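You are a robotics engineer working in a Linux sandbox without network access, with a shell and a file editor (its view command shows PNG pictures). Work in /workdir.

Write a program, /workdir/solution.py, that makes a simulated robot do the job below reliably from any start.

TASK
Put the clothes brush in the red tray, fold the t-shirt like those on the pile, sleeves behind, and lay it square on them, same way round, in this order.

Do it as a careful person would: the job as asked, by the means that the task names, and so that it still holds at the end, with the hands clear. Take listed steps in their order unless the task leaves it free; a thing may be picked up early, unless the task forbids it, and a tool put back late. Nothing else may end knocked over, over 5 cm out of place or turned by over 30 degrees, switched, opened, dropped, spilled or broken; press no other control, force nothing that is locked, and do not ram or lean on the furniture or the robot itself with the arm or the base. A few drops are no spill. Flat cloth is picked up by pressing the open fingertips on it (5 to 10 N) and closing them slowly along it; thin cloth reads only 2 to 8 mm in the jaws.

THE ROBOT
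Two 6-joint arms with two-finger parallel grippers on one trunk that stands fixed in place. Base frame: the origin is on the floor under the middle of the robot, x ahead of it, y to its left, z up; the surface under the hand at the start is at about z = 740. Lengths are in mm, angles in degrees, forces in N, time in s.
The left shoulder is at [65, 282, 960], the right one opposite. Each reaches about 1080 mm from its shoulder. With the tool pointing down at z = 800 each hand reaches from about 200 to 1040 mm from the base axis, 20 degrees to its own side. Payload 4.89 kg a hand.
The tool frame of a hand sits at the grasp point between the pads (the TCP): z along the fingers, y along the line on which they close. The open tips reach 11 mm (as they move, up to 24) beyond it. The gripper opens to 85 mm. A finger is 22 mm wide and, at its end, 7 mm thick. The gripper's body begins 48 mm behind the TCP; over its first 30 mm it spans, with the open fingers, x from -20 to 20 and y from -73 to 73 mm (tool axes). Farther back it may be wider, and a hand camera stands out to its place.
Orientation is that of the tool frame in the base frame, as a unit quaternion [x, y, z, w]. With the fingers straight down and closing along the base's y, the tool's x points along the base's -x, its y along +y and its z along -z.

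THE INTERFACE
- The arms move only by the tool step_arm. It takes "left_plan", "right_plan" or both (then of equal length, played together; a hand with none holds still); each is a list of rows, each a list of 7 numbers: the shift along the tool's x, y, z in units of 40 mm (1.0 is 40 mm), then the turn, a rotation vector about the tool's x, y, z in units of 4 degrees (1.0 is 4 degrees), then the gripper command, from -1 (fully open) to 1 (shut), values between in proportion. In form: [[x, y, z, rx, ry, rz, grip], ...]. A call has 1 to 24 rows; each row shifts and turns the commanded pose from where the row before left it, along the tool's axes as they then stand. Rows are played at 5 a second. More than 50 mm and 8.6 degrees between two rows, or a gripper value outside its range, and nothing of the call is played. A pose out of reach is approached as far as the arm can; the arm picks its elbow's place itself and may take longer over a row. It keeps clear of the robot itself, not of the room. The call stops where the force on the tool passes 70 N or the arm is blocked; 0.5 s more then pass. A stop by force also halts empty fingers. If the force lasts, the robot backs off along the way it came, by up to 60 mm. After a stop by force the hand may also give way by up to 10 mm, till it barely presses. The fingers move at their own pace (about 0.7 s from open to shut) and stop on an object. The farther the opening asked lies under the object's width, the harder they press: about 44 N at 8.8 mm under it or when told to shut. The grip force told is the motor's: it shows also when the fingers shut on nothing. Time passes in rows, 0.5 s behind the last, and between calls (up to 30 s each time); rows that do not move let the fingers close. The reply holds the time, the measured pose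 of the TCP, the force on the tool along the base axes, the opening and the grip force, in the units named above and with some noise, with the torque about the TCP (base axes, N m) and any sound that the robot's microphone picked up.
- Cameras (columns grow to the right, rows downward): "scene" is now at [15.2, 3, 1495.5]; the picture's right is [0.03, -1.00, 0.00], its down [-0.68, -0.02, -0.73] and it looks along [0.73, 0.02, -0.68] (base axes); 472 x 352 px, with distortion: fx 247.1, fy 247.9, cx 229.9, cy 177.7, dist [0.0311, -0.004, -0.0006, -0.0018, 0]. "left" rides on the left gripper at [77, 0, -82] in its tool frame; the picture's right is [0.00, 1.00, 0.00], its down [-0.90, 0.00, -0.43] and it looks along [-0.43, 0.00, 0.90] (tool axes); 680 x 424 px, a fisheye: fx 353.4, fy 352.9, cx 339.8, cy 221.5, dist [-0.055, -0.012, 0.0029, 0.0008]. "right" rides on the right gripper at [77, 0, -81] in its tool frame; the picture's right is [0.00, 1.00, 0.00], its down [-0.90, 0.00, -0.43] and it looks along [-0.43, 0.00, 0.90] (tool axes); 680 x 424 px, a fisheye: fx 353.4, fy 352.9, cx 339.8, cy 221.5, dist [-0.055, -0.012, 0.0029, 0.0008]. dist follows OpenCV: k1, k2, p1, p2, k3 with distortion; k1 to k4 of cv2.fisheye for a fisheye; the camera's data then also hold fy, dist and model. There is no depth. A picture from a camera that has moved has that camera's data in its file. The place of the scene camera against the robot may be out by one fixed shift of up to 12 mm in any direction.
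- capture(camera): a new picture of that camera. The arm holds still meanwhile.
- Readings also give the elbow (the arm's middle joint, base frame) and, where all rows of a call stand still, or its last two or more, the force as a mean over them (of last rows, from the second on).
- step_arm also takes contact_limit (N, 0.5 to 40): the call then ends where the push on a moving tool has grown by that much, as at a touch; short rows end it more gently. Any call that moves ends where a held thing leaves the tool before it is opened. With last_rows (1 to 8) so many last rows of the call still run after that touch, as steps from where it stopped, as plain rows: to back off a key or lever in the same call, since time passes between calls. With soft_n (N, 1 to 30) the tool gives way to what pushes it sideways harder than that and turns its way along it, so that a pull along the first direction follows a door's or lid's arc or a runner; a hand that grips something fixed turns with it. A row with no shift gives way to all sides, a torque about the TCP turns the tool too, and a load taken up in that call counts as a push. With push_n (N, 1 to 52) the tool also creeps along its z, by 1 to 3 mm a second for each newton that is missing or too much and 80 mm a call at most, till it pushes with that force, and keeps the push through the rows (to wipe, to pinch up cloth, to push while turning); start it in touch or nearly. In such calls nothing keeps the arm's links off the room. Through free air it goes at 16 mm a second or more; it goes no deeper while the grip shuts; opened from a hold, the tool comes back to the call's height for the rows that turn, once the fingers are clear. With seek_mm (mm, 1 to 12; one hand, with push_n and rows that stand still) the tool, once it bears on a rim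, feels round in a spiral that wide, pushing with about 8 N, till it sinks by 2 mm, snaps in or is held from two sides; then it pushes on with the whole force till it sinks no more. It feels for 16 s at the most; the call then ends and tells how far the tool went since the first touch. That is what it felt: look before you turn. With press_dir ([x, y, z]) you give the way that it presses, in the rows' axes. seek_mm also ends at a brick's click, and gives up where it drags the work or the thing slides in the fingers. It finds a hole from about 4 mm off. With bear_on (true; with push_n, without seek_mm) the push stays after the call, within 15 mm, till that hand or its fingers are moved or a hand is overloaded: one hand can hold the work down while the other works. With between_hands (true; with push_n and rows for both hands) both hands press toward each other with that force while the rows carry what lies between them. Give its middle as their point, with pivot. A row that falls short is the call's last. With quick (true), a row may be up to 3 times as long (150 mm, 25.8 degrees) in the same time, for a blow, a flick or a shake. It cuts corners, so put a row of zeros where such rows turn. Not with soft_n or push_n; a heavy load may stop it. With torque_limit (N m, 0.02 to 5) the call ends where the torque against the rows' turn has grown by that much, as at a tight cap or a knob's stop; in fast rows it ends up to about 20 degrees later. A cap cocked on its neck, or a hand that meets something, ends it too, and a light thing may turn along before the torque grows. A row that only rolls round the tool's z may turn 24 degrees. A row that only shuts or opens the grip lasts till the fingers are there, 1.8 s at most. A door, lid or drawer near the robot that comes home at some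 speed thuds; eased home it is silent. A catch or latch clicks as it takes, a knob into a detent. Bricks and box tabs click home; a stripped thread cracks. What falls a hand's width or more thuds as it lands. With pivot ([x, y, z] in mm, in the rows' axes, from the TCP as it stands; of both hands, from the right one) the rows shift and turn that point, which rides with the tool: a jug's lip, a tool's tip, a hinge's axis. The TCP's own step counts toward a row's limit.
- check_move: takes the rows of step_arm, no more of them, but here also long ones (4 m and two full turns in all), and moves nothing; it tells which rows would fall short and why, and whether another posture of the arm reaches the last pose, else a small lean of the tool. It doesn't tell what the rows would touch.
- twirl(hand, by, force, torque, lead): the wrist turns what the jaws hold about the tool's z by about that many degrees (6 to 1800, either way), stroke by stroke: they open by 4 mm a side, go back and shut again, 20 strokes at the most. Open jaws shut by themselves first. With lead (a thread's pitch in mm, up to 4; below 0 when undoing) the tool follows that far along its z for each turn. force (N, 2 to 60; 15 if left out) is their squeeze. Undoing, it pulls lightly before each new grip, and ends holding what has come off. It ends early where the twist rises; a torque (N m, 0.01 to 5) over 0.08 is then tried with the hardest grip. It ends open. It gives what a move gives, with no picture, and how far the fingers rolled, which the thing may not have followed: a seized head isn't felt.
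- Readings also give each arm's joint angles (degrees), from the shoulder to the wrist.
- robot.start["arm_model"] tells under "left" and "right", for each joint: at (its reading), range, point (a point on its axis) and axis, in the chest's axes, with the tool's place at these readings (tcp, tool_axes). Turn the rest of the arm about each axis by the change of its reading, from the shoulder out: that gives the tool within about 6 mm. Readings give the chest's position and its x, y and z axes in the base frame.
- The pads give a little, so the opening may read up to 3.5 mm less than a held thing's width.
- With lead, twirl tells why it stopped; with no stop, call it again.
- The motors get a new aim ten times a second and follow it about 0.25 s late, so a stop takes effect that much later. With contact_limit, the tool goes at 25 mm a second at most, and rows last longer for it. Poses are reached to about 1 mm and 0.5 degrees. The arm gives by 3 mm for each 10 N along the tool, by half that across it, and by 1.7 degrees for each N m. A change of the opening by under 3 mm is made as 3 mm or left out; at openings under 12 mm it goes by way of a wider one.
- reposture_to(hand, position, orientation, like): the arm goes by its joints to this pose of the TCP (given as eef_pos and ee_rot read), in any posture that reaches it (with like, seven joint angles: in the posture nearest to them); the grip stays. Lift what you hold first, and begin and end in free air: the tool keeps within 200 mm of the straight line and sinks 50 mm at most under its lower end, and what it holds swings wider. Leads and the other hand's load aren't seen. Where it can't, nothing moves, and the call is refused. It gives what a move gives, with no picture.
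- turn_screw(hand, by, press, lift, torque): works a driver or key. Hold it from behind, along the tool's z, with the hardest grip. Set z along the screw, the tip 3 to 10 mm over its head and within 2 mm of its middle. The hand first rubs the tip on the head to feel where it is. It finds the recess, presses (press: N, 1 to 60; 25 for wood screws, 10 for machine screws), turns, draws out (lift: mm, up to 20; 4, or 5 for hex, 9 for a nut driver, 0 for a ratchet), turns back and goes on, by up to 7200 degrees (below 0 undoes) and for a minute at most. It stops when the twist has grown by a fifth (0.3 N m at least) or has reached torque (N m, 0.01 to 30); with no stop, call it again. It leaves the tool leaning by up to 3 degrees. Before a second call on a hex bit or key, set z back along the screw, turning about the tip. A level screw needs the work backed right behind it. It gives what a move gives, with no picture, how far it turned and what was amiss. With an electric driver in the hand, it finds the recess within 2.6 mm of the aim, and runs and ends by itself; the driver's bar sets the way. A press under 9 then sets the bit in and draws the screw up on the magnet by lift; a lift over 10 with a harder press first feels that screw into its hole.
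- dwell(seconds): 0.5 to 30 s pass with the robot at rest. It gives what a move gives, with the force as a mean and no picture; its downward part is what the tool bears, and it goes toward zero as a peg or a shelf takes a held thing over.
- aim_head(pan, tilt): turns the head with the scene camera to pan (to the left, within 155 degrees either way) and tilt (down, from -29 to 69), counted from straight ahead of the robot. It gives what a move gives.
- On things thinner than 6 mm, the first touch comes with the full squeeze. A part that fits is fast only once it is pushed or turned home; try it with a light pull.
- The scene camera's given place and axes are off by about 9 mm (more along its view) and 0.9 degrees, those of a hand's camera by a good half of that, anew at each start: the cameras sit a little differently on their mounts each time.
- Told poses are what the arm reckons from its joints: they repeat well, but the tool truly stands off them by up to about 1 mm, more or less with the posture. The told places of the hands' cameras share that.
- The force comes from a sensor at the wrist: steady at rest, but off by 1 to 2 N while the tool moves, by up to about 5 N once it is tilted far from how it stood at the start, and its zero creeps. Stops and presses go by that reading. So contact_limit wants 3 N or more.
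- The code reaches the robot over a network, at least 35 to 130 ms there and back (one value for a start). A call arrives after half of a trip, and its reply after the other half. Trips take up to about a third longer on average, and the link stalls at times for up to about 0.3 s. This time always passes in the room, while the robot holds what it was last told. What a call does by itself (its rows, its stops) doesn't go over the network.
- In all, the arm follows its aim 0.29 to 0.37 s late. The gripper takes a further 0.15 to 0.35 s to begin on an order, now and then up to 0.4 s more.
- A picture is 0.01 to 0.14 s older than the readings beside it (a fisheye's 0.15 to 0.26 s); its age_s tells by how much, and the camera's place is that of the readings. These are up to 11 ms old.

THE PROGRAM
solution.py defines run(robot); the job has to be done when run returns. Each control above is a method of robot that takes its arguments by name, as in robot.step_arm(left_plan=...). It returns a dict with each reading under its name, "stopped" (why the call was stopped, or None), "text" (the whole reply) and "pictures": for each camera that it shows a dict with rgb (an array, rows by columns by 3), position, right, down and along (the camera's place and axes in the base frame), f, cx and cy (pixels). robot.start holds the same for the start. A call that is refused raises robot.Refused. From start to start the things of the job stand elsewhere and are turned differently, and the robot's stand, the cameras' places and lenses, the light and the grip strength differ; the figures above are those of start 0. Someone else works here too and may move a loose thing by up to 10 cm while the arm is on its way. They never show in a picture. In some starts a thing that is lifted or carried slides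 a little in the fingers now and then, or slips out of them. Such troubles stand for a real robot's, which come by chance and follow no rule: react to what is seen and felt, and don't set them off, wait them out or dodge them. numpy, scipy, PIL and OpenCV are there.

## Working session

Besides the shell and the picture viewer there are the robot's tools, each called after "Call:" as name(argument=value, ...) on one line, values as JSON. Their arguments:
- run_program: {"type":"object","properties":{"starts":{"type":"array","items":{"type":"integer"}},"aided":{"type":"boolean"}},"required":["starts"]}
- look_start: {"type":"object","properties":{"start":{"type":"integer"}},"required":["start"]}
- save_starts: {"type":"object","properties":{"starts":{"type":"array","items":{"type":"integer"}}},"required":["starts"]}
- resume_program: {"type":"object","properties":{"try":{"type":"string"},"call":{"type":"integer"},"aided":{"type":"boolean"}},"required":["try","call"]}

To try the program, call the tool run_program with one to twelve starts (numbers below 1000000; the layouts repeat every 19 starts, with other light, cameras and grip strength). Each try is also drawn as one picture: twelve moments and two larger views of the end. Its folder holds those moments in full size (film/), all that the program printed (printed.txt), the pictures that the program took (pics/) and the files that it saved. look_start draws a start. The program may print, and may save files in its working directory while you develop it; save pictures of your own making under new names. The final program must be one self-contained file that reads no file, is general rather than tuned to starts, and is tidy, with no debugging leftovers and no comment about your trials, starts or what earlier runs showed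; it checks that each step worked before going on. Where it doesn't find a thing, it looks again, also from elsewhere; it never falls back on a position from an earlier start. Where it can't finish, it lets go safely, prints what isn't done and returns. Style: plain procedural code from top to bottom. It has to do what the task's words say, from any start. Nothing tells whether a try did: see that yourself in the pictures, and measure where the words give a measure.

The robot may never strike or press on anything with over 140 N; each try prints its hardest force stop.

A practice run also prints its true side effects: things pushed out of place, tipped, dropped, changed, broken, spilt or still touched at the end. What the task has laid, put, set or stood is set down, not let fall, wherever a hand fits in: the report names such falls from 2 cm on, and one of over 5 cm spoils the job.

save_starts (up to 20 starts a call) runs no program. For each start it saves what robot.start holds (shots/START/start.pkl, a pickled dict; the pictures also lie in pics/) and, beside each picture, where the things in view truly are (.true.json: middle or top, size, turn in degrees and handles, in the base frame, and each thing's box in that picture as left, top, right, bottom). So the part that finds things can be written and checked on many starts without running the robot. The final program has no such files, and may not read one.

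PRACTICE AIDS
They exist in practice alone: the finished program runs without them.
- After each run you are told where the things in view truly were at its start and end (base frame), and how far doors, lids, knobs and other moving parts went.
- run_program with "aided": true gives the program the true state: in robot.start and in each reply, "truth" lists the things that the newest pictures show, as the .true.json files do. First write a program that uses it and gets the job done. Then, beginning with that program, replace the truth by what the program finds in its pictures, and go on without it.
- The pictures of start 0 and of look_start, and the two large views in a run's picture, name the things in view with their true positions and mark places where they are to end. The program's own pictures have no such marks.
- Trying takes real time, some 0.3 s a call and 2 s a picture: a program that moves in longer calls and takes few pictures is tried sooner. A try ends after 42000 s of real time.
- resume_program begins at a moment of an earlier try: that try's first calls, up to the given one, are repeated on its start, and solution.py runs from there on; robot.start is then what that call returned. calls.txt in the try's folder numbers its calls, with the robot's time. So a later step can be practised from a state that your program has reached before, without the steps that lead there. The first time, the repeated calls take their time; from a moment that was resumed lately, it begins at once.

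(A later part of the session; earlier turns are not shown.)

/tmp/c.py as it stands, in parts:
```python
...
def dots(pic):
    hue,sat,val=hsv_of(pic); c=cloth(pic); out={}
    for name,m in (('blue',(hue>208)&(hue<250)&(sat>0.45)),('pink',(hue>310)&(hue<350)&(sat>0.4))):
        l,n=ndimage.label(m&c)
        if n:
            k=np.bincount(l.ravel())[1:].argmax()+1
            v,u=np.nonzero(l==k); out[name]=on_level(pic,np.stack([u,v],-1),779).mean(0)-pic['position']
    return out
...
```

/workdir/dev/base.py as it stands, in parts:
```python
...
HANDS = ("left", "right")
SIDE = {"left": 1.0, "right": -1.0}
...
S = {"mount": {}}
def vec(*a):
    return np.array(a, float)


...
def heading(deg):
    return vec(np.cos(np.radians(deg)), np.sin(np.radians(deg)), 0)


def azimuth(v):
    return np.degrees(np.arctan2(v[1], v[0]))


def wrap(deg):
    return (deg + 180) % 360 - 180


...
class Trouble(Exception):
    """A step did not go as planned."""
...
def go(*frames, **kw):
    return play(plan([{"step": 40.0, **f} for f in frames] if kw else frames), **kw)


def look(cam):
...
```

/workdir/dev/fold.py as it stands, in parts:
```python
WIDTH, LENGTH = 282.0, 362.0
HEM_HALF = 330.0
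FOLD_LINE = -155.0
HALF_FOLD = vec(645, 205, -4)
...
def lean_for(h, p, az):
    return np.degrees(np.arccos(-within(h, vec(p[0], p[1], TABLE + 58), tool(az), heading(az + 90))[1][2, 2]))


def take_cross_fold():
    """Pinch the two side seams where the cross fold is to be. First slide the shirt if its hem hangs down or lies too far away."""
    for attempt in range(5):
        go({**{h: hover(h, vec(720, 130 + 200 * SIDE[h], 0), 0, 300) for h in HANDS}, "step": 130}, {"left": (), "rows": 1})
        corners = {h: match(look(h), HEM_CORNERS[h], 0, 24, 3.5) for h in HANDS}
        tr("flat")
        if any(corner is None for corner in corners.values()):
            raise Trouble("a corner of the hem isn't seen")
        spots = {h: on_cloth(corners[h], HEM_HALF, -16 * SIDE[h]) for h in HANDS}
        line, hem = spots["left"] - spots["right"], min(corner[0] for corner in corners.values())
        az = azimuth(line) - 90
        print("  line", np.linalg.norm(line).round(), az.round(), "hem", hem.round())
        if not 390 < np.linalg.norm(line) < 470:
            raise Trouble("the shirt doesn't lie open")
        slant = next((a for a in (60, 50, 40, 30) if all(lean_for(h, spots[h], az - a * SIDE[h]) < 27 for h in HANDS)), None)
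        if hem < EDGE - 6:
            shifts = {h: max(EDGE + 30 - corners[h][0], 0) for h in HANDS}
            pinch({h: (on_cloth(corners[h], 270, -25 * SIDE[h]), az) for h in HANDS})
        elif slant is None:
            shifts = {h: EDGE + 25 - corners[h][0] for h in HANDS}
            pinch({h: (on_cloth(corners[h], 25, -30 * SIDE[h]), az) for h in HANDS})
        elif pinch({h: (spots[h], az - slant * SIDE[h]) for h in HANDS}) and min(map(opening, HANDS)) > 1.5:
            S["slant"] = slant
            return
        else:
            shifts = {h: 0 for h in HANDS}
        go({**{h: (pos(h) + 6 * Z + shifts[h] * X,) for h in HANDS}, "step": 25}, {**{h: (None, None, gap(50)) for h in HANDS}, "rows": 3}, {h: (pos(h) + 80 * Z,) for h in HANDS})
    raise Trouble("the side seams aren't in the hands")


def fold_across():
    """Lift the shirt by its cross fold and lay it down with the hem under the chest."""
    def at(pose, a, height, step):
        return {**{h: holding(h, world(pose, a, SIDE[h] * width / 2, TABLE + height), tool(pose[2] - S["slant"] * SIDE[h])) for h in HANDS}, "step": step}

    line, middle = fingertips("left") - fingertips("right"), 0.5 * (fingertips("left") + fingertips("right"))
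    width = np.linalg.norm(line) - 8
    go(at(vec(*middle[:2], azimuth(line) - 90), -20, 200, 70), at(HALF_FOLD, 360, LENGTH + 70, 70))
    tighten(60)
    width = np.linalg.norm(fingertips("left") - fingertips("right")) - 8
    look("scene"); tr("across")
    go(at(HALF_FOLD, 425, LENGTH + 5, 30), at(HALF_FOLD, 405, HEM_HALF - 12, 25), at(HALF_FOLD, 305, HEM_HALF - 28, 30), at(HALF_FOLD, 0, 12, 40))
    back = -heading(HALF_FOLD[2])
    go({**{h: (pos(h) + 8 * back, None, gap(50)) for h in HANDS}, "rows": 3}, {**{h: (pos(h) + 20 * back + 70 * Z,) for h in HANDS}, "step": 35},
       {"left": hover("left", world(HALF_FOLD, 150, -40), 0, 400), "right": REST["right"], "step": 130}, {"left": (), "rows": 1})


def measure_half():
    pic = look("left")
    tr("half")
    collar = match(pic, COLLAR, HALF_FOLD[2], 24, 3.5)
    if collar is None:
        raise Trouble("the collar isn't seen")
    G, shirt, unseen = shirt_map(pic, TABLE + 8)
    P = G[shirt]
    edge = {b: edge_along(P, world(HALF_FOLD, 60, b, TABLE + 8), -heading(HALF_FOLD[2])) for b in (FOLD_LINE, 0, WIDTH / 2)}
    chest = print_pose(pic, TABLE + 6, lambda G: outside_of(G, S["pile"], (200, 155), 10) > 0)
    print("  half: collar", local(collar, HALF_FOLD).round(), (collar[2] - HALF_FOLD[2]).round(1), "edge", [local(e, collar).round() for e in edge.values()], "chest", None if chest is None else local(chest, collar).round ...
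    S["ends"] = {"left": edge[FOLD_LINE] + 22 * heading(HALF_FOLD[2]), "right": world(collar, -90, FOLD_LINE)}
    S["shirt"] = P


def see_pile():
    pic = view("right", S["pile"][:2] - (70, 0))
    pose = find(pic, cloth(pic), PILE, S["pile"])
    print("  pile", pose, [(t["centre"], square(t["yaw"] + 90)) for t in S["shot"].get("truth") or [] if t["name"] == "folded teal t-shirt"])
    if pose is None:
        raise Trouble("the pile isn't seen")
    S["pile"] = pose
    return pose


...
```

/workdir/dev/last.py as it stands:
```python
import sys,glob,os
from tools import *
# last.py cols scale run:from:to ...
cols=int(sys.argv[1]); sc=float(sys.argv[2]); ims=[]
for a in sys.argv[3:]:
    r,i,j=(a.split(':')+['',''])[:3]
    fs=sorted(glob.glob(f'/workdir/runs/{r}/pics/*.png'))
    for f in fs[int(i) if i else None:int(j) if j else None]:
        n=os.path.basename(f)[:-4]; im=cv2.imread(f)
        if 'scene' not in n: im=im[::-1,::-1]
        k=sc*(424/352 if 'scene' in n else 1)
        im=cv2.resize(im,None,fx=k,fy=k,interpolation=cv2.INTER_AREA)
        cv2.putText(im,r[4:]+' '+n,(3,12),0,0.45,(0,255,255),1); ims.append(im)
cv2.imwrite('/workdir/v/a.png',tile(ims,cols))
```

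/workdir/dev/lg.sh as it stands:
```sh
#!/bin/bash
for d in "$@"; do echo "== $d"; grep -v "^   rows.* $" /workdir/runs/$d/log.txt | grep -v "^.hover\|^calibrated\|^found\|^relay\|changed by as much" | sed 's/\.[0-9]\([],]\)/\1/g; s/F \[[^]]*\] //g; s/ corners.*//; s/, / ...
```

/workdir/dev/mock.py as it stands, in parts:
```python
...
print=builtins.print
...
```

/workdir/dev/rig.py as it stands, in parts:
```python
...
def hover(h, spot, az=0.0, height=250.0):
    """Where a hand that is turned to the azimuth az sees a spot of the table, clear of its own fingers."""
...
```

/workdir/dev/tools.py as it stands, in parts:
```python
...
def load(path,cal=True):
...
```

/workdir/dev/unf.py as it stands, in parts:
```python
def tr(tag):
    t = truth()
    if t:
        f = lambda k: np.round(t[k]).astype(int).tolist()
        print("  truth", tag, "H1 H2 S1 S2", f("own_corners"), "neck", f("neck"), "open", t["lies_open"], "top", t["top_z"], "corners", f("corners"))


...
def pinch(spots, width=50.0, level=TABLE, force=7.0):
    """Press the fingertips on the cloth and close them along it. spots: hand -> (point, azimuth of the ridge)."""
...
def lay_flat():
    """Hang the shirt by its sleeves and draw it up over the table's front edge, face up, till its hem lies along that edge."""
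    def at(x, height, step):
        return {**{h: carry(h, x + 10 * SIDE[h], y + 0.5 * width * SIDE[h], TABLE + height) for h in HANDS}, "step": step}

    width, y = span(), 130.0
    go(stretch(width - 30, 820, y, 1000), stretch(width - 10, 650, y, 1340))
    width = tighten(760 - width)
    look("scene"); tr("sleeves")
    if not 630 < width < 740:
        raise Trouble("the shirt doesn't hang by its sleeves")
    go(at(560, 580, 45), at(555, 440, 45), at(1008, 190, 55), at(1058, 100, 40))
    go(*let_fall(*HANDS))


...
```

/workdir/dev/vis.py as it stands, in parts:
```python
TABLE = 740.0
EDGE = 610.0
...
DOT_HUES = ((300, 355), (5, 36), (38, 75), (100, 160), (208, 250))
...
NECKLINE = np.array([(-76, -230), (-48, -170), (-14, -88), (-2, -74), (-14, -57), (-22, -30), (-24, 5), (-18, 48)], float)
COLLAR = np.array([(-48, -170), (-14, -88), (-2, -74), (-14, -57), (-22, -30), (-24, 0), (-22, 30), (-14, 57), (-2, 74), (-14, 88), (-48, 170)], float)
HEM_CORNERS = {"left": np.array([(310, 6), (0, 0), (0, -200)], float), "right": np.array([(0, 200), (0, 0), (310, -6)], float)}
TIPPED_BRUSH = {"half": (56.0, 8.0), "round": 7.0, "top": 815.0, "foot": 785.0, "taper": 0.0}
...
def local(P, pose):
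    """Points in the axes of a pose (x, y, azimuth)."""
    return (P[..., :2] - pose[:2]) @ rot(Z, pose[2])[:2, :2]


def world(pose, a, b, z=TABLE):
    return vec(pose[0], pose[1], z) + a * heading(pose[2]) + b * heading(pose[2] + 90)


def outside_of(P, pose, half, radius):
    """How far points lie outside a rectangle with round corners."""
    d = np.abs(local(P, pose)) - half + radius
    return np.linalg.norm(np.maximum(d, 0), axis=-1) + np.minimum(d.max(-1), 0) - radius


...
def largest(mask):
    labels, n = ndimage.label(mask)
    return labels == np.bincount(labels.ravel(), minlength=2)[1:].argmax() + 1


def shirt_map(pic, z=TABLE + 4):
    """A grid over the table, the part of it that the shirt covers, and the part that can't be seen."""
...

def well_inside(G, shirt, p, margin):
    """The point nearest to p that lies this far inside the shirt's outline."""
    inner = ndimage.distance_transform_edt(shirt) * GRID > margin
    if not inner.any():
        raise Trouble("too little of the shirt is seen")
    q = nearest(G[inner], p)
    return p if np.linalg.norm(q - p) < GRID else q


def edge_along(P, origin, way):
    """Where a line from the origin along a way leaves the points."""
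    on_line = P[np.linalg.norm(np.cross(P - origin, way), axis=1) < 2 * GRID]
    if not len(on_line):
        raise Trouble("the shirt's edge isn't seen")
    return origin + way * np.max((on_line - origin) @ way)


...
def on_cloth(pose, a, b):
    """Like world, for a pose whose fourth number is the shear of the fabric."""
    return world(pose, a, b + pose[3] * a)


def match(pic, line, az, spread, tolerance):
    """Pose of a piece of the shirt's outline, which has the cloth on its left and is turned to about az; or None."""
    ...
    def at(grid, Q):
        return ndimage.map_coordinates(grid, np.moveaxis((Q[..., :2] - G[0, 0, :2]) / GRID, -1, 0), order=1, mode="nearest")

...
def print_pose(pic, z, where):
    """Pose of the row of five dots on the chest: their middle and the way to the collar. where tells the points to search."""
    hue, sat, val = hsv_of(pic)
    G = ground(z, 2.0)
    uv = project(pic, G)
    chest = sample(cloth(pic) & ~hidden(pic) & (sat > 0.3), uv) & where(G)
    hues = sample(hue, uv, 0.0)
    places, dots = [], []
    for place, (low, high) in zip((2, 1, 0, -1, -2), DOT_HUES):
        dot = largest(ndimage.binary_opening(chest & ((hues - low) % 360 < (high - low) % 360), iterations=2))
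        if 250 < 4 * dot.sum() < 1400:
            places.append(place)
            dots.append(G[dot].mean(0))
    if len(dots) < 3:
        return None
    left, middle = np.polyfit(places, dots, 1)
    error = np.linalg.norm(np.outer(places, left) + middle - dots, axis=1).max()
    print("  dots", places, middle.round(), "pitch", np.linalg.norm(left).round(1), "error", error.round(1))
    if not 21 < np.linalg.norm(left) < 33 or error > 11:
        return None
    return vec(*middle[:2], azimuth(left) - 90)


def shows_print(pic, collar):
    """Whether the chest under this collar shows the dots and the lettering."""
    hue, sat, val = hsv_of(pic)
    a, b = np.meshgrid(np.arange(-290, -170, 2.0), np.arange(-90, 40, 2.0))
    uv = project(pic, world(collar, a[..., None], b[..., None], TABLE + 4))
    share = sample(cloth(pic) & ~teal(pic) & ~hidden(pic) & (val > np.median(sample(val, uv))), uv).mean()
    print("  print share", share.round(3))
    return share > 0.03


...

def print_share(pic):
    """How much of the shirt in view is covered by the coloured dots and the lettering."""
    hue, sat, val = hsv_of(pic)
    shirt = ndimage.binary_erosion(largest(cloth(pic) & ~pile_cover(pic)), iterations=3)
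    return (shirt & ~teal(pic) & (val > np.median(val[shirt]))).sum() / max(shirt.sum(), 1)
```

View /workdir/v/a.png

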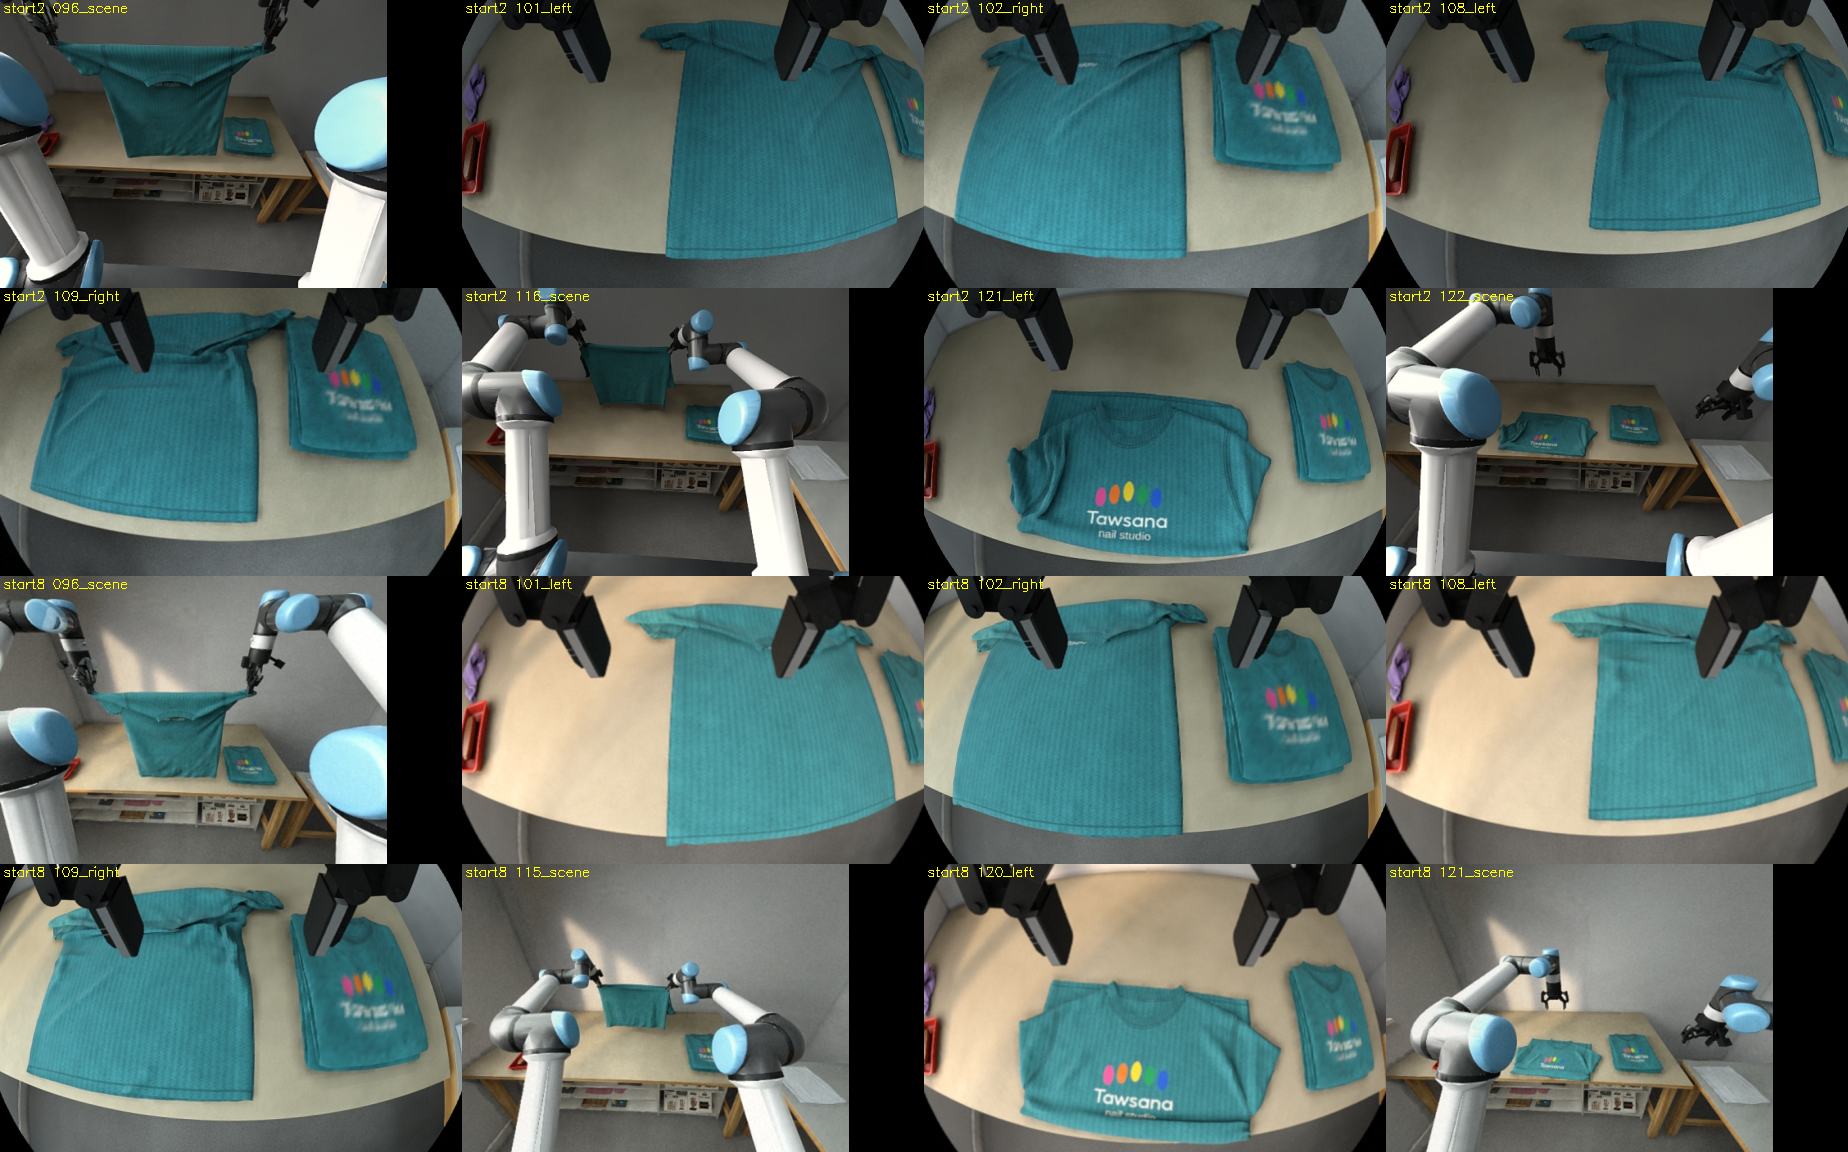

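```bash
cd /workdir/dev && python3 - <<'EOF'
s=open('unf.py').read()
s=s.replace("at(1008, 190, 55), at(1058, 100, 40))","at(1036, 190, 55), at(1080, 100, 40))")
open('unf.py','w').write(s)
s=open('vis.py').read()
a=s.index("    places, dots = [], []"); b=s.index("def shows_print")
s=s[:a]+'''    places, dots = [], []
    for place, (low, high) in zip((2, 1, 0, -1, -2), DOT_HUES):
        dot = largest(ndimage.binary_opening(chest & ((hues - low) % 360 < (high - low) % 360), iterations=2))
        if 250 < 4 * dot.sum() < 1400:
            places.append(complex(6.7 - 5.6 * abs(place), 27 * place))
            dots.append(complex(*G[dot].mean(0)[:2]))
    if len(dots) < 3:
        return None
    turn, middle = np.polyfit(places, dots, 1)
    error = np.abs(turn * np.array(places) + middle - dots).max()
    print("  dots", len(dots), np.round(middle), "scale", abs(turn).round(2), "error", error.round(1))
    if not 0.85 < abs(turn) < 1.15 or error > 6:
        return None
    return vec(middle.real, middle.imag, np.angle(turn, deg=True))


'''+s[b:]
a=s.index("COLLAR = "); b=s.index("HEM_CORNERS")
s=s[:a]+s[b:]
a=s.index("def well_inside"); b=s.index("def edge_along")
s=s[:a]+s[b:]
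s=s[:s.index("\n\ndef print_share")]
open('vis.py','w').write(s)
s=open('fold.py').read()
s=s.replace("HEM_HALF = 330.0","HEM_HALF = 340.0\nDOTS_TO_COLLAR = 208.0")
a=s.index("def take_cross_fold"); b=s.index("def fold_across")
s=s[:a]+'''def take_cross_fold():
    """Pinch the two side seams where the cross fold is to be."""
    go({**{h: hover(h, vec(720, 130 + 200 * SIDE[h], 0), 0, 300) for h in HANDS}, "step": 130}, {"left": (), "rows": 1})
    corners = {h: match(look(h), HEM_CORNERS[h], 0, 24, 3.0) for h in HANDS}
    tr("flat")
    if any(corner is None for corner in corners.values()):
        raise Trouble("a corner of the hem isn't seen")
    spots = {h: on_cloth(corners[h], HEM_HALF, -16 * SIDE[h]) for h in HANDS}
    line = spots["left"] - spots["right"]
    az = azimuth(line) - 90
    print("  line", np.linalg.norm(line).round(), az.round())
    if not 400 < np.linalg.norm(line) < 470 or min(corner[0] for corner in corners.values()) < EDGE - 16:
        raise Trouble("the shirt doesn't lie open on the table")
    S["slant"] = next((a for a in (60, 50, 40, 30, 20) if all(lean_for(h, spots[h], az - a * SIDE[h]) < 29 for h in HANDS)), None)
    if S["slant"] is None:
        raise Trouble("the side seams lie too far away")
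    if not pinch({h: (spots[h], az - S["slant"] * SIDE[h]) for h in HANDS}):
        raise Trouble("the side seams aren't in the hands")


'''+s[b:]
s=s.replace("at(HALF_FOLD, 405, HEM_HALF - 12, 25), at(HALF_FOLD, 305, HEM_HALF - 28, 30)","at(HALF_FOLD, 405, 315, 25), at(HALF_FOLD, 300, 300, 30)")
a=s.index("def measure_half"); b=s.index("def see_pile")
s=s[:a]+'''def measure_half():
    pic = look("left")
    tr("half")
    chest = print_pose(pic, TABLE + 8, lambda G: outside_of(G, S["pile"], (200, 155), 10) > 0)
    if chest is None:
        raise Trouble("the print isn't seen")
    G, shirt, unseen = shirt_map(pic, TABLE + 8)
    P = G[shirt]
    right, left = (edge_along(P, world(chest, 0, b, TABLE + 8), -heading(chest[2])) for b in (FOLD_LINE, -FOLD_LINE))
    skew = wrap(azimuth(left - right) - 90 - chest[2])
    chest[2] += 0.5 * skew
    length = DOTS_TO_COLLAR - local(0.5 * (left + right), chest)[0]
    print("  half: chest", local(chest, HALF_FOLD).round(), (chest[2] - HALF_FOLD[2]).round(1), "skew", skew.round(1), "length", length.round(), "extent", local(P, chest).min(0).round(), local(P, chest).max(0).round())
    S["ends"] = {"left": world(chest, local(right, chest)[0] + 22, FOLD_LINE), "right": world(chest, DOTS_TO_COLLAR - 90, FOLD_LINE)}
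    S["shirt"] = P


'''+s[b:]
open('fold.py','w').write(s)
EOF
./mk.sh base.py cam.py vis.py rig.py unf.py fold.py e8.py; python3 fake.py; python3 mock.py 2>&1 | grep "!!\|Trace\|Error\|STEP\|half\|dots"
cat > t3.py <<'EOF'
from tools import *
import glob
for f in ('022_start3/pics/110_left','024_start2/pics/121_left','025_start8/pics/120_left'):
    pic=load('/workdir/runs/'+f); print(print_pose(pic,748,lambda G:G[...,1]>-100))
EOF
python3 t3.py
```

```text
undefined set() unused []
STEP take_sleeves
STEP lay_flat
STEP take_cross_fold
STEP fold_across
STEP measure_half
  dots 5 (802+193j) scale 0.98 error 6.6
Traceback (most recent call last):
  File "<string>", line 929, in measure_half
  dots 5 (811+212j) scale 1.03 error 1.5
[810.98131826 212.09356231 -14.54120981]
  dots 5 (750+210j) scale 1.02 error 1.3
[ 7.49907656e+02  2.10200996e+02 -1.00246133e-01]
  dots 5 (751+191j) scale 1.01 error 1.4
[750.79913553 190.88938601  -4.39839688]
```

Call:
resume_program(try="022_start8", call=73, aided=true)

```text
start 8: the program ran to its end; ended at 215 s after 45 calls; force stops 0; side effects: tee pile was pushed out of place; tee caddy was pushed out of place; picture: runs/026_start8/film.png
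truly, at the start (base frame, mm): clothes brush middle [851.0, -322.0, 795.0], turned -75.0 degrees; tee caddy top [790.0, 441.0, 744.0], turned -114.0 degrees; teal t-shirt middle [893.0, -12.0, 784.0], its own corners (two of the hem, then the upper outer ends) [[885.0, 82.0, 743.0], [911.0, -22.0, 742.0], [767.0, 69.0, 752.0], [952.0, 57.0, 741.0]], the middle of its top edge [861.0, -121.0, 744.0], 12% lying open; face cloth middle [638.0, -802.0, 743.0], its own corners [[740.0, -680.0, 744.0], [524.0, -698.0, 743.0], [540.0, -917.0, 743.0], [757.0, -900.0, 743.0]], 100% lying open; brush cap middle [520.0, -960.0, 779.0], turned -180.0 degrees; brush cap middle [465.0, -990.0, 779.0], turned -180.0 degrees; settled polish bottle middle [520.0, -960.0, 765.0], turned 180.0 degrees; settled polish bottle middle [465.0, -990.0, 765.0], turned 180.0 degrees
truly, at the end (base frame, mm): clothes brush middle [737.0, 892.0, 760.0], turned -80.0 degrees; tee caddy top [740.0, 881.0, 744.0], turned -80.0 degrees; teal t-shirt middle [702.0, -281.0, 789.0], its own corners (two of the hem, then the upper outer ends) [[844.0, -273.0, 781.0], [854.0, -356.0, 781.0], [743.0, -243.0, 789.0], [759.0, -338.0, 780.0]], the middle of its top edge [878.0, -278.0, 781.0], 29% lying open; folded teal t-shirt middle [737.0, -284.0, 769.0], turned -89.0 degrees; folded teal t-shirt middle [731.0, -278.0, 750.0], turned -91.0 degrees
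```

```bash
cd /workdir/dev; d=$(ls -t ../runs | head -1); ./lg.sh $d; python3 last.py 4 0.68 $d:-16:
```

```text
== 026_start8
resumed lay_flat [0. 0. 0. 0. 0. 0. 0.] 025_start8
STEP lay_flat clock 124.8 real 0
  tightened 528 to 680
  truth sleeves  [[672,356,802],[672,-114,813],[643,-226,1311],[650,484,1311]] neck [625,98,1221] open 0.11 top 1341.0
STEP take_cross_fold clock 140.7 real 178
  match [650.26 363.59  -1.59  -0.03] rms 0.9 others [5,8]
  match [ 653.42 -121.23    2.54   -0.03] rms 0.9 others [3]
  truth flat  [[649,366,745],[652,-121,747],[1119,-227,766],[1083,427,742]] neck [1030,88,749] open 0.73 top 780.0
  line 429.0 0.0
  pinch {'left': (array([989.,328.,740.]),-60),'right': (array([ 993.,-102., 740.]),60)}
[pinched in 3] clock 150.2 | l [988,329,767] o 3.5 | r [990,-106,768] o 3.2 
STEP fold_across clock 150.2 real 239
  tightened 419 to 462
  truth across  [[974,433,854],[953,-16,841],[991,-94,945],[1017,407,954]] neck [1018,180,851] open 0.11 top 1180.0
STEP measure_half clock 165.4 real 399
  truth half  [[952,443,742],[929,-40,742],[804,-92,747],[869,409,745]] neck [960,172,742] open 0.49 top 778.0
  dots 5 (776+189j) scale 1.01 error 1.7
  half: chest [131.  -7.] 0.0 skew 1.3 length 355.0 extent [-152. -308.] [203. 284.]
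STEP fetch_pile clock 165.4 real 400
  pile [ 859.13278743 -341.00465093   -0.19325295] [([864,-340,769],1.0),([857,-334,750],-2.0)]
  goal [ 725. -280.]
[dragged] clock 175.4 | l [560,521,1078] o 85.1 | r [740,-281,781] o 86.1 
  pile [ 733.11878616 -283.29440281    0.57739158] [([737,-284,769],1.0),([731,-278,750],-1.0)]
STEP take_fold_line clock 178.8 real 415
  pinch {'left': (array([642., 43.,740.]),-4),'right': (array([883., 26.,740.]),-4)}
[pinched in 3] clock 187.3 | l [637,42,769] o 5.8 | r [880,25,769] o 7.0 
STEP fold_sides clock 187.3 real 485
  tightened 230 to 250
  truth line  [[875,-86,916],[887,-83,1276],[767,-72,1152],[790,-29,835]] neck [906,-69,1198] open 0.07 top 1344.0
  truth over  [[854,-337,912],[859,-367,1277],[734,-376,1153],[755,-306,832]] neck [875,-343,1195] open 0.08 top 1345.0
  truth turn  [[845,-270,781],[848,-82,977],[742,-112,864],[759,-338,783]] neck [866,-55,905] open 0.21 top 1061.0
  truth down  [[844,-273,781],[854,-354,781],[743,-242,789],[759,-338,780]] neck [877,-276,781] open 0.28 top 820.0
STEP check_stack clock 205.8 real 727
  truth stack  [[844,-273,781],[854,-356,781],[743,-243,789],[759,-338,780]] neck [878,-278,781] open 0.29 top 819.0
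  dots 5 (695-272j) scale 1.03 error 2.3
  stack [ 733.1 -283.3    0] chest (array([-38., 11.]),np.float64(-0.0))
```

View /workdir/v/a.png

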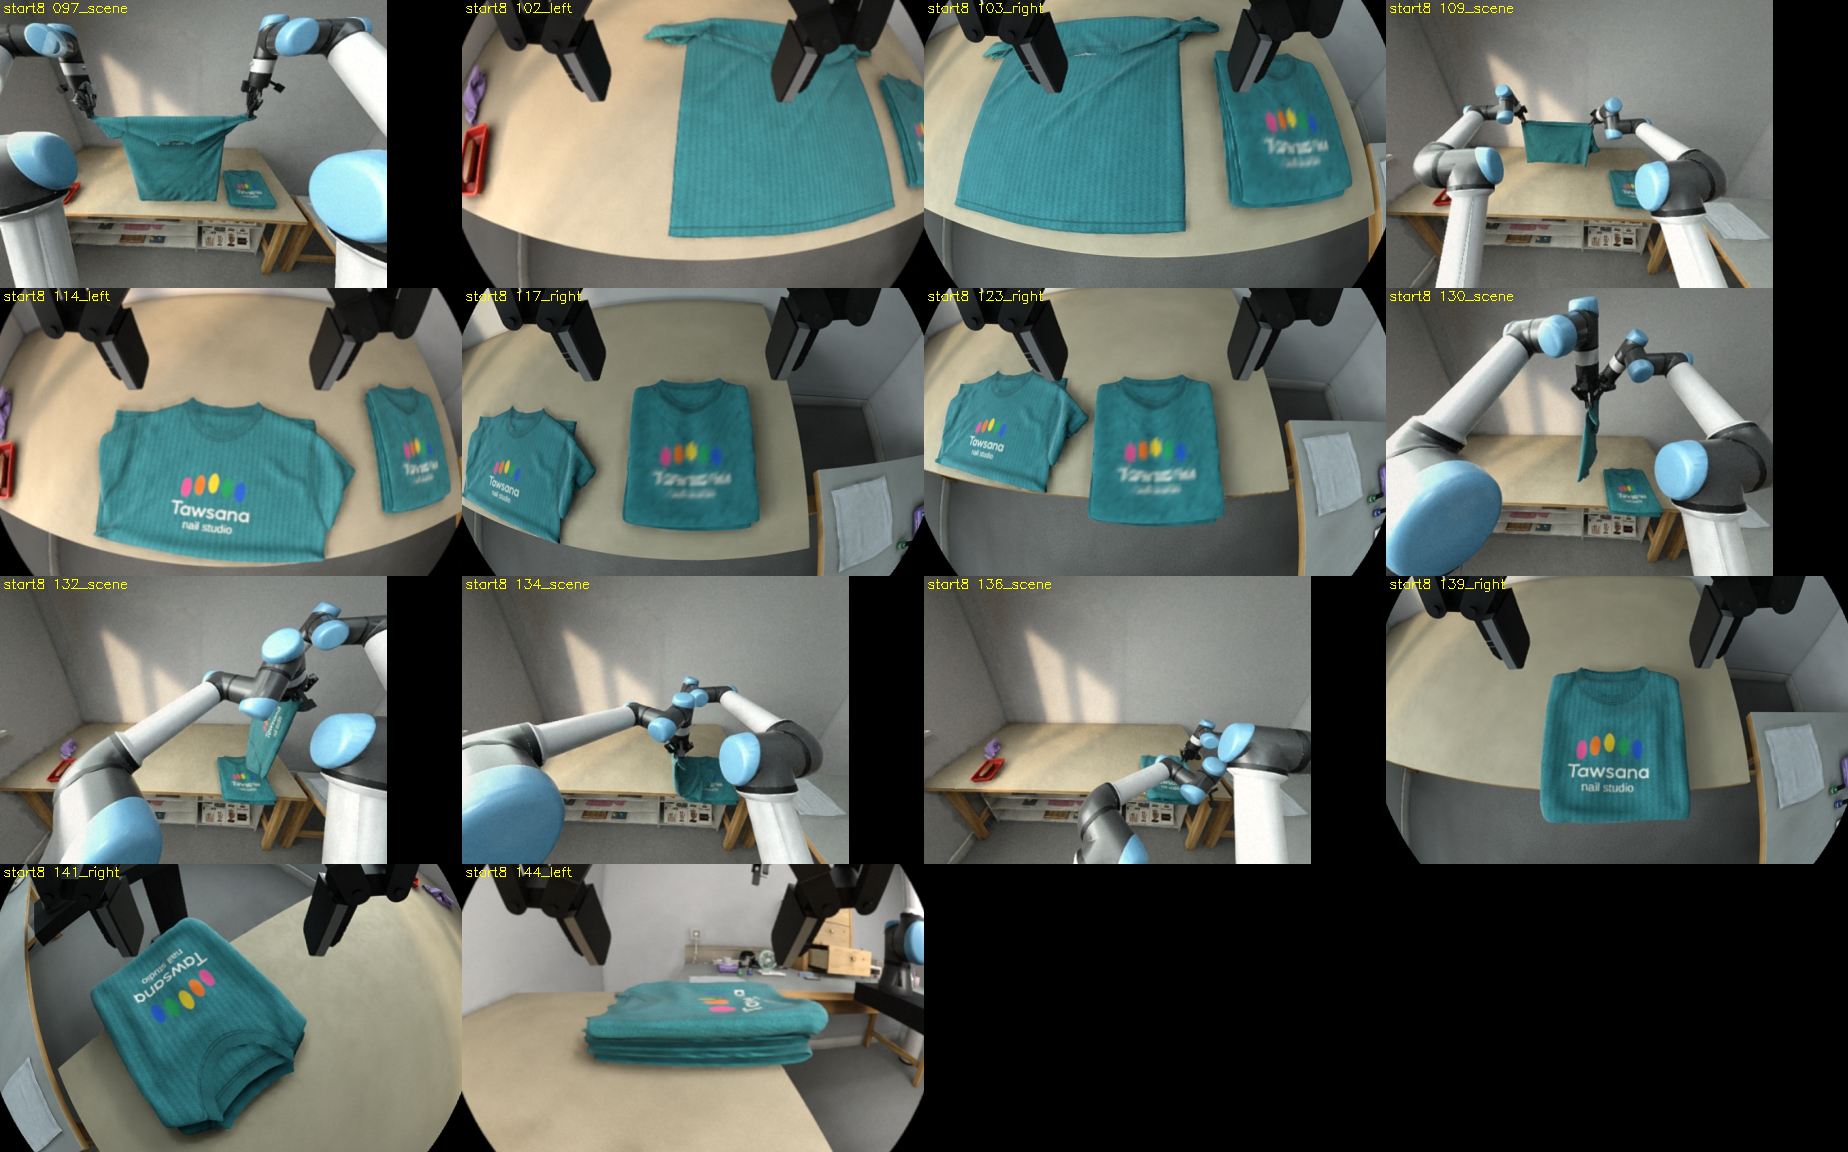

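```bash
cd /workdir/dev && python3 stack.py 026_start8:123:777 026_start8:139:797 026_start8:141:785; grep "truth stack" ../runs/026_start8/log.txt
```

```text
  truth stack H1 H2 S1 S2 [[844, -273, 781], [854, -356, 781], [743, -243, 789], [759, -338, 780]] neck [878, -278, 781] open 0.29 top 819.0 corners [[542, -422, 790], [855, -432, 790], [863, -134, 791], [539, -154, 795]]
```

View /workdir/v/a.png

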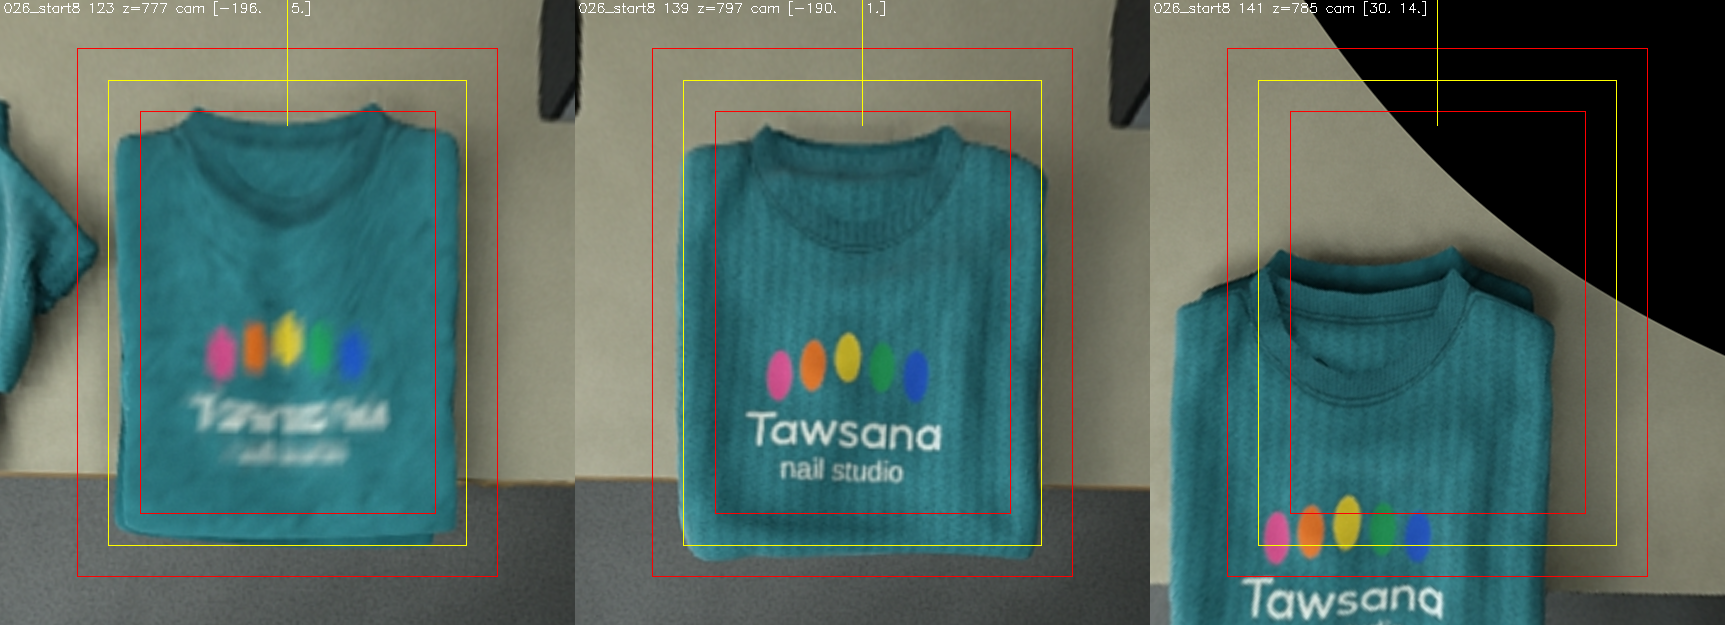

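```bash
cd /workdir/runs && for d in 01[4-9]_* 02[0-2]_*; do [ -f $d/log.txt ] && { echo -n "$d: "; grep "^brush\|^tray\|isn't in the hand\|lost" $d/log.txt | sed "s/{.*'centre': \(\[[^]]*\]\).*/\1/" | cut -c1-70 | tr '\n' '|'; echo; }; done | cut -c1-330
```

```text
014_start0: brush [ 911. -354.   10.] 779.0 [912.0, -353.0, 795.0]|brush [691. 199.  31.] 740.0 [691.0, 200.0, 756.0]|tray [742. 879.  10.] True|
014_start16: brush [ 931. -346.   25.] 779.0 [931.0, -347.0, 795.0]|brush [694. 201.  31.] 740.0 [694.0, 201.0, 756.0]|tray [742. 883.  10.] True|
014_start3: brush [ 894. -370.    1.] 779.0 [892.0, -370.0, 795.0]|brush [691. 199.  31.] 740.0 [690.0, 199.0, 756.0]|tray [739. 879.  10.] True|
014_start5: brush [ 922. -325.   31.] 779.0 [922.0, -325.0, 795.0]|brush [688. 199.  32.] 740.0 [688.0, 199.0, 756.0]|tray [741. 881.  10.] True|
014_start7: brush [ 890. -402.   19.] 779.0 [889.0, -403.0, 795.0]|brush [687. 200.  31.] 740.0 [687.0, 198.0, 756.0]|tray [739. 883.  10.] True|[TROUBLE the hem isn't in the hands] real 2765 clock 222.7 | l [1009.0|
014_start9: brush [ 848. -337.    7.] 779.0 [847.0, -338.0, 795.0]|brush [692. 202.  31.] 740.0 [691.0, 201.0, 756.0]|tray [739. 881.  10.] True|[TROUBLE the hem isn't in the hands] real 1593 clock 151.4 | l [992.4,|
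015_start0: 
016_start1: brush [ 908. -325.    7.] 779.0 [908.0, -324.0, 795.0]|brush [693. 201.  30.] 740.0 [691.0, 200.0, 756.0]|tray [741. 880.  10.] True|
016_start10: brush [ 892. -305.   31.] 779.0 [892.0, -305.0, 795.0]|[the brush isn't in the hand] real 43 clock 36.6 | l [790.2, 437.0, 10|brush [ 807. -318.   30.] 779.0 [803.0, -320.0, 795.0]|brush [688. 200.  31.] 740.0 [686.0, 198.0, 756.0]|tray [742. 882.  10.] True|
016_start2: brush [ 913. -308.    9.] 779.0 [912.0, -307.0, 795.0]|brush [689. 201.  31.] 740.0 [688.0, 201.0, 756.0]|tray [738. 881.  11.] True|
016_start4: brush [ 821. -382.   11.] 779.0 [821.0, -383.0, 795.0]|brush [697. 191.  39.] 740.0 [688.0, 200.0, 756.0]|tray [738. 880.  11.] True|tray [802. 447.   5.] True|
016_start6: brush [ 929. -322.    1.] 779.0 [927.0, -321.0, 795.0]|brush [690. 199.  30.] 740.0 [689.0, 199.0, 756.0]|tray [744. 881.  10.] True|
016_start8: brush [ 852. -322.   14.] 779.0 [851.0, -322.0, 795.0]|brush [686. 198.  31.] 740.0 [687.0, 199.0, 756.0]|tray [739. 881.  10.] True|tray [786. 438. -23.] True|
017_start0: 
018_start0: 
019_start0: 
020_start0: 
021_start2: brush [ 914. -308.    9.] 779.0 [912.0, -307.0, 795.0]|brush [686. 200.  31.] 740.0 [686.0, 199.0, 756.0]|tray [739. 882.  10.] True|
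021_start3: brush [ 894. -369.    1.] 779.0 [892.0, -370.0, 795.0]|brush [687. 198.  31.] 740.0 [686.0, 197.0, 756.0]|tray [742. 880.  10.] True|
021_start4: brush [ 821. -382.   11.] 779.0 [821.0, -383.0, 795.0]|brush [689. 197.  30.] 740.0 [688.0, 198.0, 756.0]|tray [738. 880.  11.] True|
021_start5: brush [ 922. -324.   31.] 779.0 [922.0, -325.0, 795.0]|brush [687. 199.  32.] 740.0 [687.0, 198.0, 756.0]|tray [717. 212.  -7.] True|tray [717. 212.  -7.] True|tray [718. 212.  -7.] True|
021_start6: brush [ 928. -323.    1.] 779.0 [927.0, -321.0, 795.0]|brush [692. 202.  30.] 740.0 [691.0, 202.0, 756.0]|[the brush isn't in the hand] real 79 clock 56.2 | l [691.9, 200.8, 76|brush [726. 439. -84.] 740.0 [675.0, 275.0, 756.0]|[the brush isn't in the hand] real 102 clock 74.4 | l [725.9, 439.2, 7|brush [674. 273.  3
021_start8: brush [ 852. -322.   14.] 779.0 [851.0, -322.0, 795.0]|brush [687. 199.  31.] 740.0 [688.0, 200.0, 756.0]|tray [743. 881.  10.] True|
022_start2: brush [ 914. -307.    9.] 779.0 [912.0, -307.0, 795.0]|brush [688. 200.  31.] 740.0 [688.0, 199.0, 756.0]|tray [739. 884.  11.] True|
022_start3: brush [ 893. -370.    1.] 779.0 [892.0, -370.0, 795.0]|brush [691. 200.  31.] 740.0 [690.0, 199.0, 756.0]|tray [742. 880.  10.] True|tray [838. 439. -11.] True|
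022_start4: brush [ 821. -382.   11.] 779.0 [821.0, -383.0, 795.0]|brush [702. 203.  31.] 740.0 [700.0, 205.0, 756.0]|tray [738. 879.  11.] True|[TROUBLE the hold is lost] real 2079 clock 193.9 | l [1000.0, 352.2, 1|
022_start5: brush [ 921. -325.   31.] 779.0 [922.0, -325.0, 795.0]|brush [691. 199.  32.] 740.0 [690.0, 200.0, 756.0]|tray [741. 881.  10.] True|
022_start6: brush [ 928. -322.    1.] 779.0 [927.0, -321.0, 795.0]|[the hold is lost] real 48 clock 39.2 | l [785.6, 441.7, 1039.7] F [0.|brush [ 670. -182.  -92.] 740.0 [668.0, -184.0, 756.0]|brush [688. 200.  30.] 740.0 [687.0, 200.0, 756.0]|tray [742. 880.  10.] True|
022_start8: brush [ 852. -322.   14.] 779.0 [851.0, -322.0, 795.0]|brush [687. 198.  31.] 740.0 [687.0, 199.0, 756.0]|tray [740. 881.  11.] True|
```

```bash
cd /workdir/runs && grep -v "^   rows.* $" 021_start6/log.txt | sed "s/{.*'centre': \(\[[^]]*\]\).*/\1/" | head -24 | cut -c1-220; echo; grep -v "^   rows.* $" 022_start6/log.txt | sed "s/{.*'centre': \(\[[^]]*\]\).*/\1/" | head -12 | cut -c1-260;  echo; grep -v "^   rows.* $" 021_start5/log.txt | sed "s/{.*'centre': \(\[[^]]*\]\).*/\1/" | head -12 | cut -c1-260; ls 021_start6/pics | grep png | head -30 | tr '\n' ' '
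```

```text
STEP survey clock 0.0 real 0
calibrated right [  -1.8    2.4   -3.6   -0.5    0.3   -0.   926.5 -321.6    0.7   -1.1    0.1] cost 164.7
calibrated left [ -1.6  -1.2  13.2  -0.1   0.5   0.1 797.4 444.1   4.6   3.6  -1.4] cost 64.3
found [ 927.50129125 -341.77147881  -12.69581038] [797.45641104 444.17898353   4.46588556]
brush [ 928. -323.    1.] 779.0 [927.0, -321.0, 795.0]
   rows 1 quick False took 1.0 miss 30 stopped in row 1 (right hand): the force on the tool changed by as much as was asked; the commanded pose now lies on the row's line, as far along as the tool got
brush [692. 202.  30.] 740.0 [691.0, 202.0, 756.0]
[the brush isn't in the hand] real 79 clock 56.2 | l [691.9, 200.8, 765.2] F [-0.2, 0.1, -0.2] o 23.6 | r [560.9, -480.5, 1079.5] F [-0.2, -0.1, 0.0] o 85.2 
brush [726. 439. -84.] 740.0 [675.0, 275.0, 756.0]
[the brush isn't in the hand] real 102 clock 74.4 | l [725.9, 439.2, 767.1] F [0.1, -0.2, 4.4] o 24.5 | r [560.3, -480.2, 1079.8] F [-0.1, 0.5, 0.3] o 85.2 
brush [674. 273.  33.] 740.0 [675.0, 275.0, 756.0]
   rows 2 quick False took 2.8 miss 12 stopped in row 2 (left hand): the force on the tool changed by as much as was asked; the commanded pose now lies on the row's line, as far along as the tool got
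tray [742. 882.  10.] True
STEP take_sleeves clock 108.0 real 145
  truth tip H1 H2 S1 S2 [[885, 82, 743], [911, -22, 742], [767, 69, 752], [952, 57, 741]] neck [861, -121, 744] open 0.12 top 884.0 corners [[821, -120, 750], [968, -75, 802], [963, 78, 743], [748, 54, 747]]
  pinch {'right': (array([775.,  36., 744.]), -19)}
[pinched in 7.8] real 337 clock 119.8 | l [561.0, 520.5, 1080.9] F [-0.5, -0.2, 0.1] o 85.2 | r [775.7, 34.5, 768.4] F [0.8, -0.6, 6.1] o 6.8 
  truth hang H1 H2 S1 S2 [[812, 194, 851], [730, 107, 1078], [747, 150, 1543], [715, 108, 963]] neck [668, 231, 1306] open 0.07 top 1585.0 corners [[785, 55, 1042], [831, 195, 879], [642, 236, 1383], [712, 86, 958]]
  hang [740. 176. 932.] 668
  truth tip H1 H2 S1 S2 [[914, 156, 753], [736, -75, 748], [750, -587, 860], [672, 10, 762]] neck [656, -309, 742] open 0.34 top 886.0 corners [[758, -603, 877], [935, 141, 751], [672, 31, 747], [750, -596, 870]]
  pinch {'left': (array([913., 126., 744.]), -107)}
[pinched in 7.9] real 666 clock 137.3 | l [914.0, 127.8, 765.1] F [-1.9, 0.4, 7.1] o 5.6 | r [760.7, -566.5, 889.2] F [0.1, 1.0, 0.1] o 5.3 
SPAN 722
  truth diagonal H1 H2 S1 S2 [[650, 589, 1365], [633, 278, 1049], [657, -177, 1347], [645, 299, 900]] neck [640, -38, 1074] open 0.15 top 1382.0 corners [[662, -194, 1364], [662, -194, 1364], [663, 587, 1360], [650, 589,

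STEP survey clock 0.0 real 0
calibrated right [  -1.9    2.2   -2.3   -0.5    0.3   -0.   926.8 -321.8    0.8   -1.1   -0. ] cost 161.2
calibrated left [ -1.8  -0.8  14.1   0.    0.5   0.  797.6 443.9   4.5   3.3  -1.3] cost 65.0
found [ 927.39767489 -342.12696364  -12.79391703] [798.62803869 444.09803357   4.51874159]
brush [ 928. -322.    1.] 779.0 [927.0, -321.0, 795.0]
   rows 23 quick True took 3.8 miss 234 stopped in row 17 (right hand): the held thing left the tool; the commanded pose is now the measured one
[the hold is lost] real 48 clock 39.2 | l [785.6, 441.7, 1039.7] F [0.1, -0.4, -0.1] o 85.2 | r [673.6, -33.7, 786.0] F [-0.2, 0.2, 0.9] o 24.5 stopped in row 17 (right hand): the held thing left the tool; the commanded pose is now the measured one
brush [ 670. -182.  -92.] 740.0 [668.0, -184.0, 756.0]
   rows 1 quick False took 1.8 miss 12 stopped in row 1 (right hand): the force on the tool changed by as much as was asked; the commanded pose now lies on the row's line, as far along as the tool got
brush [688. 200.  30.] 740.0 [687.0, 200.0, 756.0]
   rows 2 quick False took 3.0 miss 12 stopped in row 2 (left hand): the force on the tool changed by as much as was asked; the commanded pose now lies on the row's line, as far along as the tool got
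tray [742. 880.  10.] True

STEP survey clock 0.0 real 0
calibrated right [  -3.7   -0.     5.2   -0.1    0.3   -0.1  921.7 -324.    31.     0.9   -0.5] cost 173.8
calibrated left [ -3.4   2.7  -2.8  -1.1   0.   -0.4 837.  445.1  -6.6   2.6  -0. ] cost 61.5
found [ 934.09367742 -337.88464443   17.49598252] [837.7456409  444.92491355  -6.57711218]
brush [ 922. -324.   31.] 779.0 [922.0, -325.0, 795.0]
   rows 1 quick False took 1.5 miss 12 stopped in row 1 (right hand): the force on the tool changed by as much as was asked; the commanded pose now lies on the row's line, as far along as the tool got
brush [687. 199.  32.] 740.0 [687.0, 198.0, 756.0]
   rows 2 quick False took 2.5 miss 26 stopped in row 2 (left hand): the force on the tool changed by as much as was asked; the commanded pose now lies on the row's line, as far along as the tool got
   rows 2 quick False took 1.3 miss 22 stopped in row 2 (left hand): the force on the tool passed its limit at 70 N (the readings are from after the stop); the commanded pose is now the measured one
[stopped in row 2 (left hand): the force on the tool passed its limit at 70 N (the readings are from after the stop); the commanded pose is now the measured one] real 92 clock 70.0 | l [686.0, 196.9, 794.7] F [-0.1, -0.3, 0.1] o 39.6 | r [559.3, -479.4, 1079.6
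   rows 1 quick False took 1.4 miss 17 stopped in row 1 (left hand): the force on the tool changed by as much as was asked; the commanded pose now lies on the row's line, as far along as the tool got
tray [717. 212.  -7.] True
000_left.png 000_right.png 000_scene.png 002_right.png 004_right.png 006_right.png 009_right.png 011_right.png 013_right.png 016_right.png 018_right.png 020_left.png 022_left.png 025_left.png 027_left.png 029_left.png 032_left.png 034_left.png 036_right.png 049_left.png 056_left.png 059_left.png 063_left.png 071_left.png 073_left.png 084_left.png 093_left.png 095_right.png 100_scene.png 102_left.png 
```

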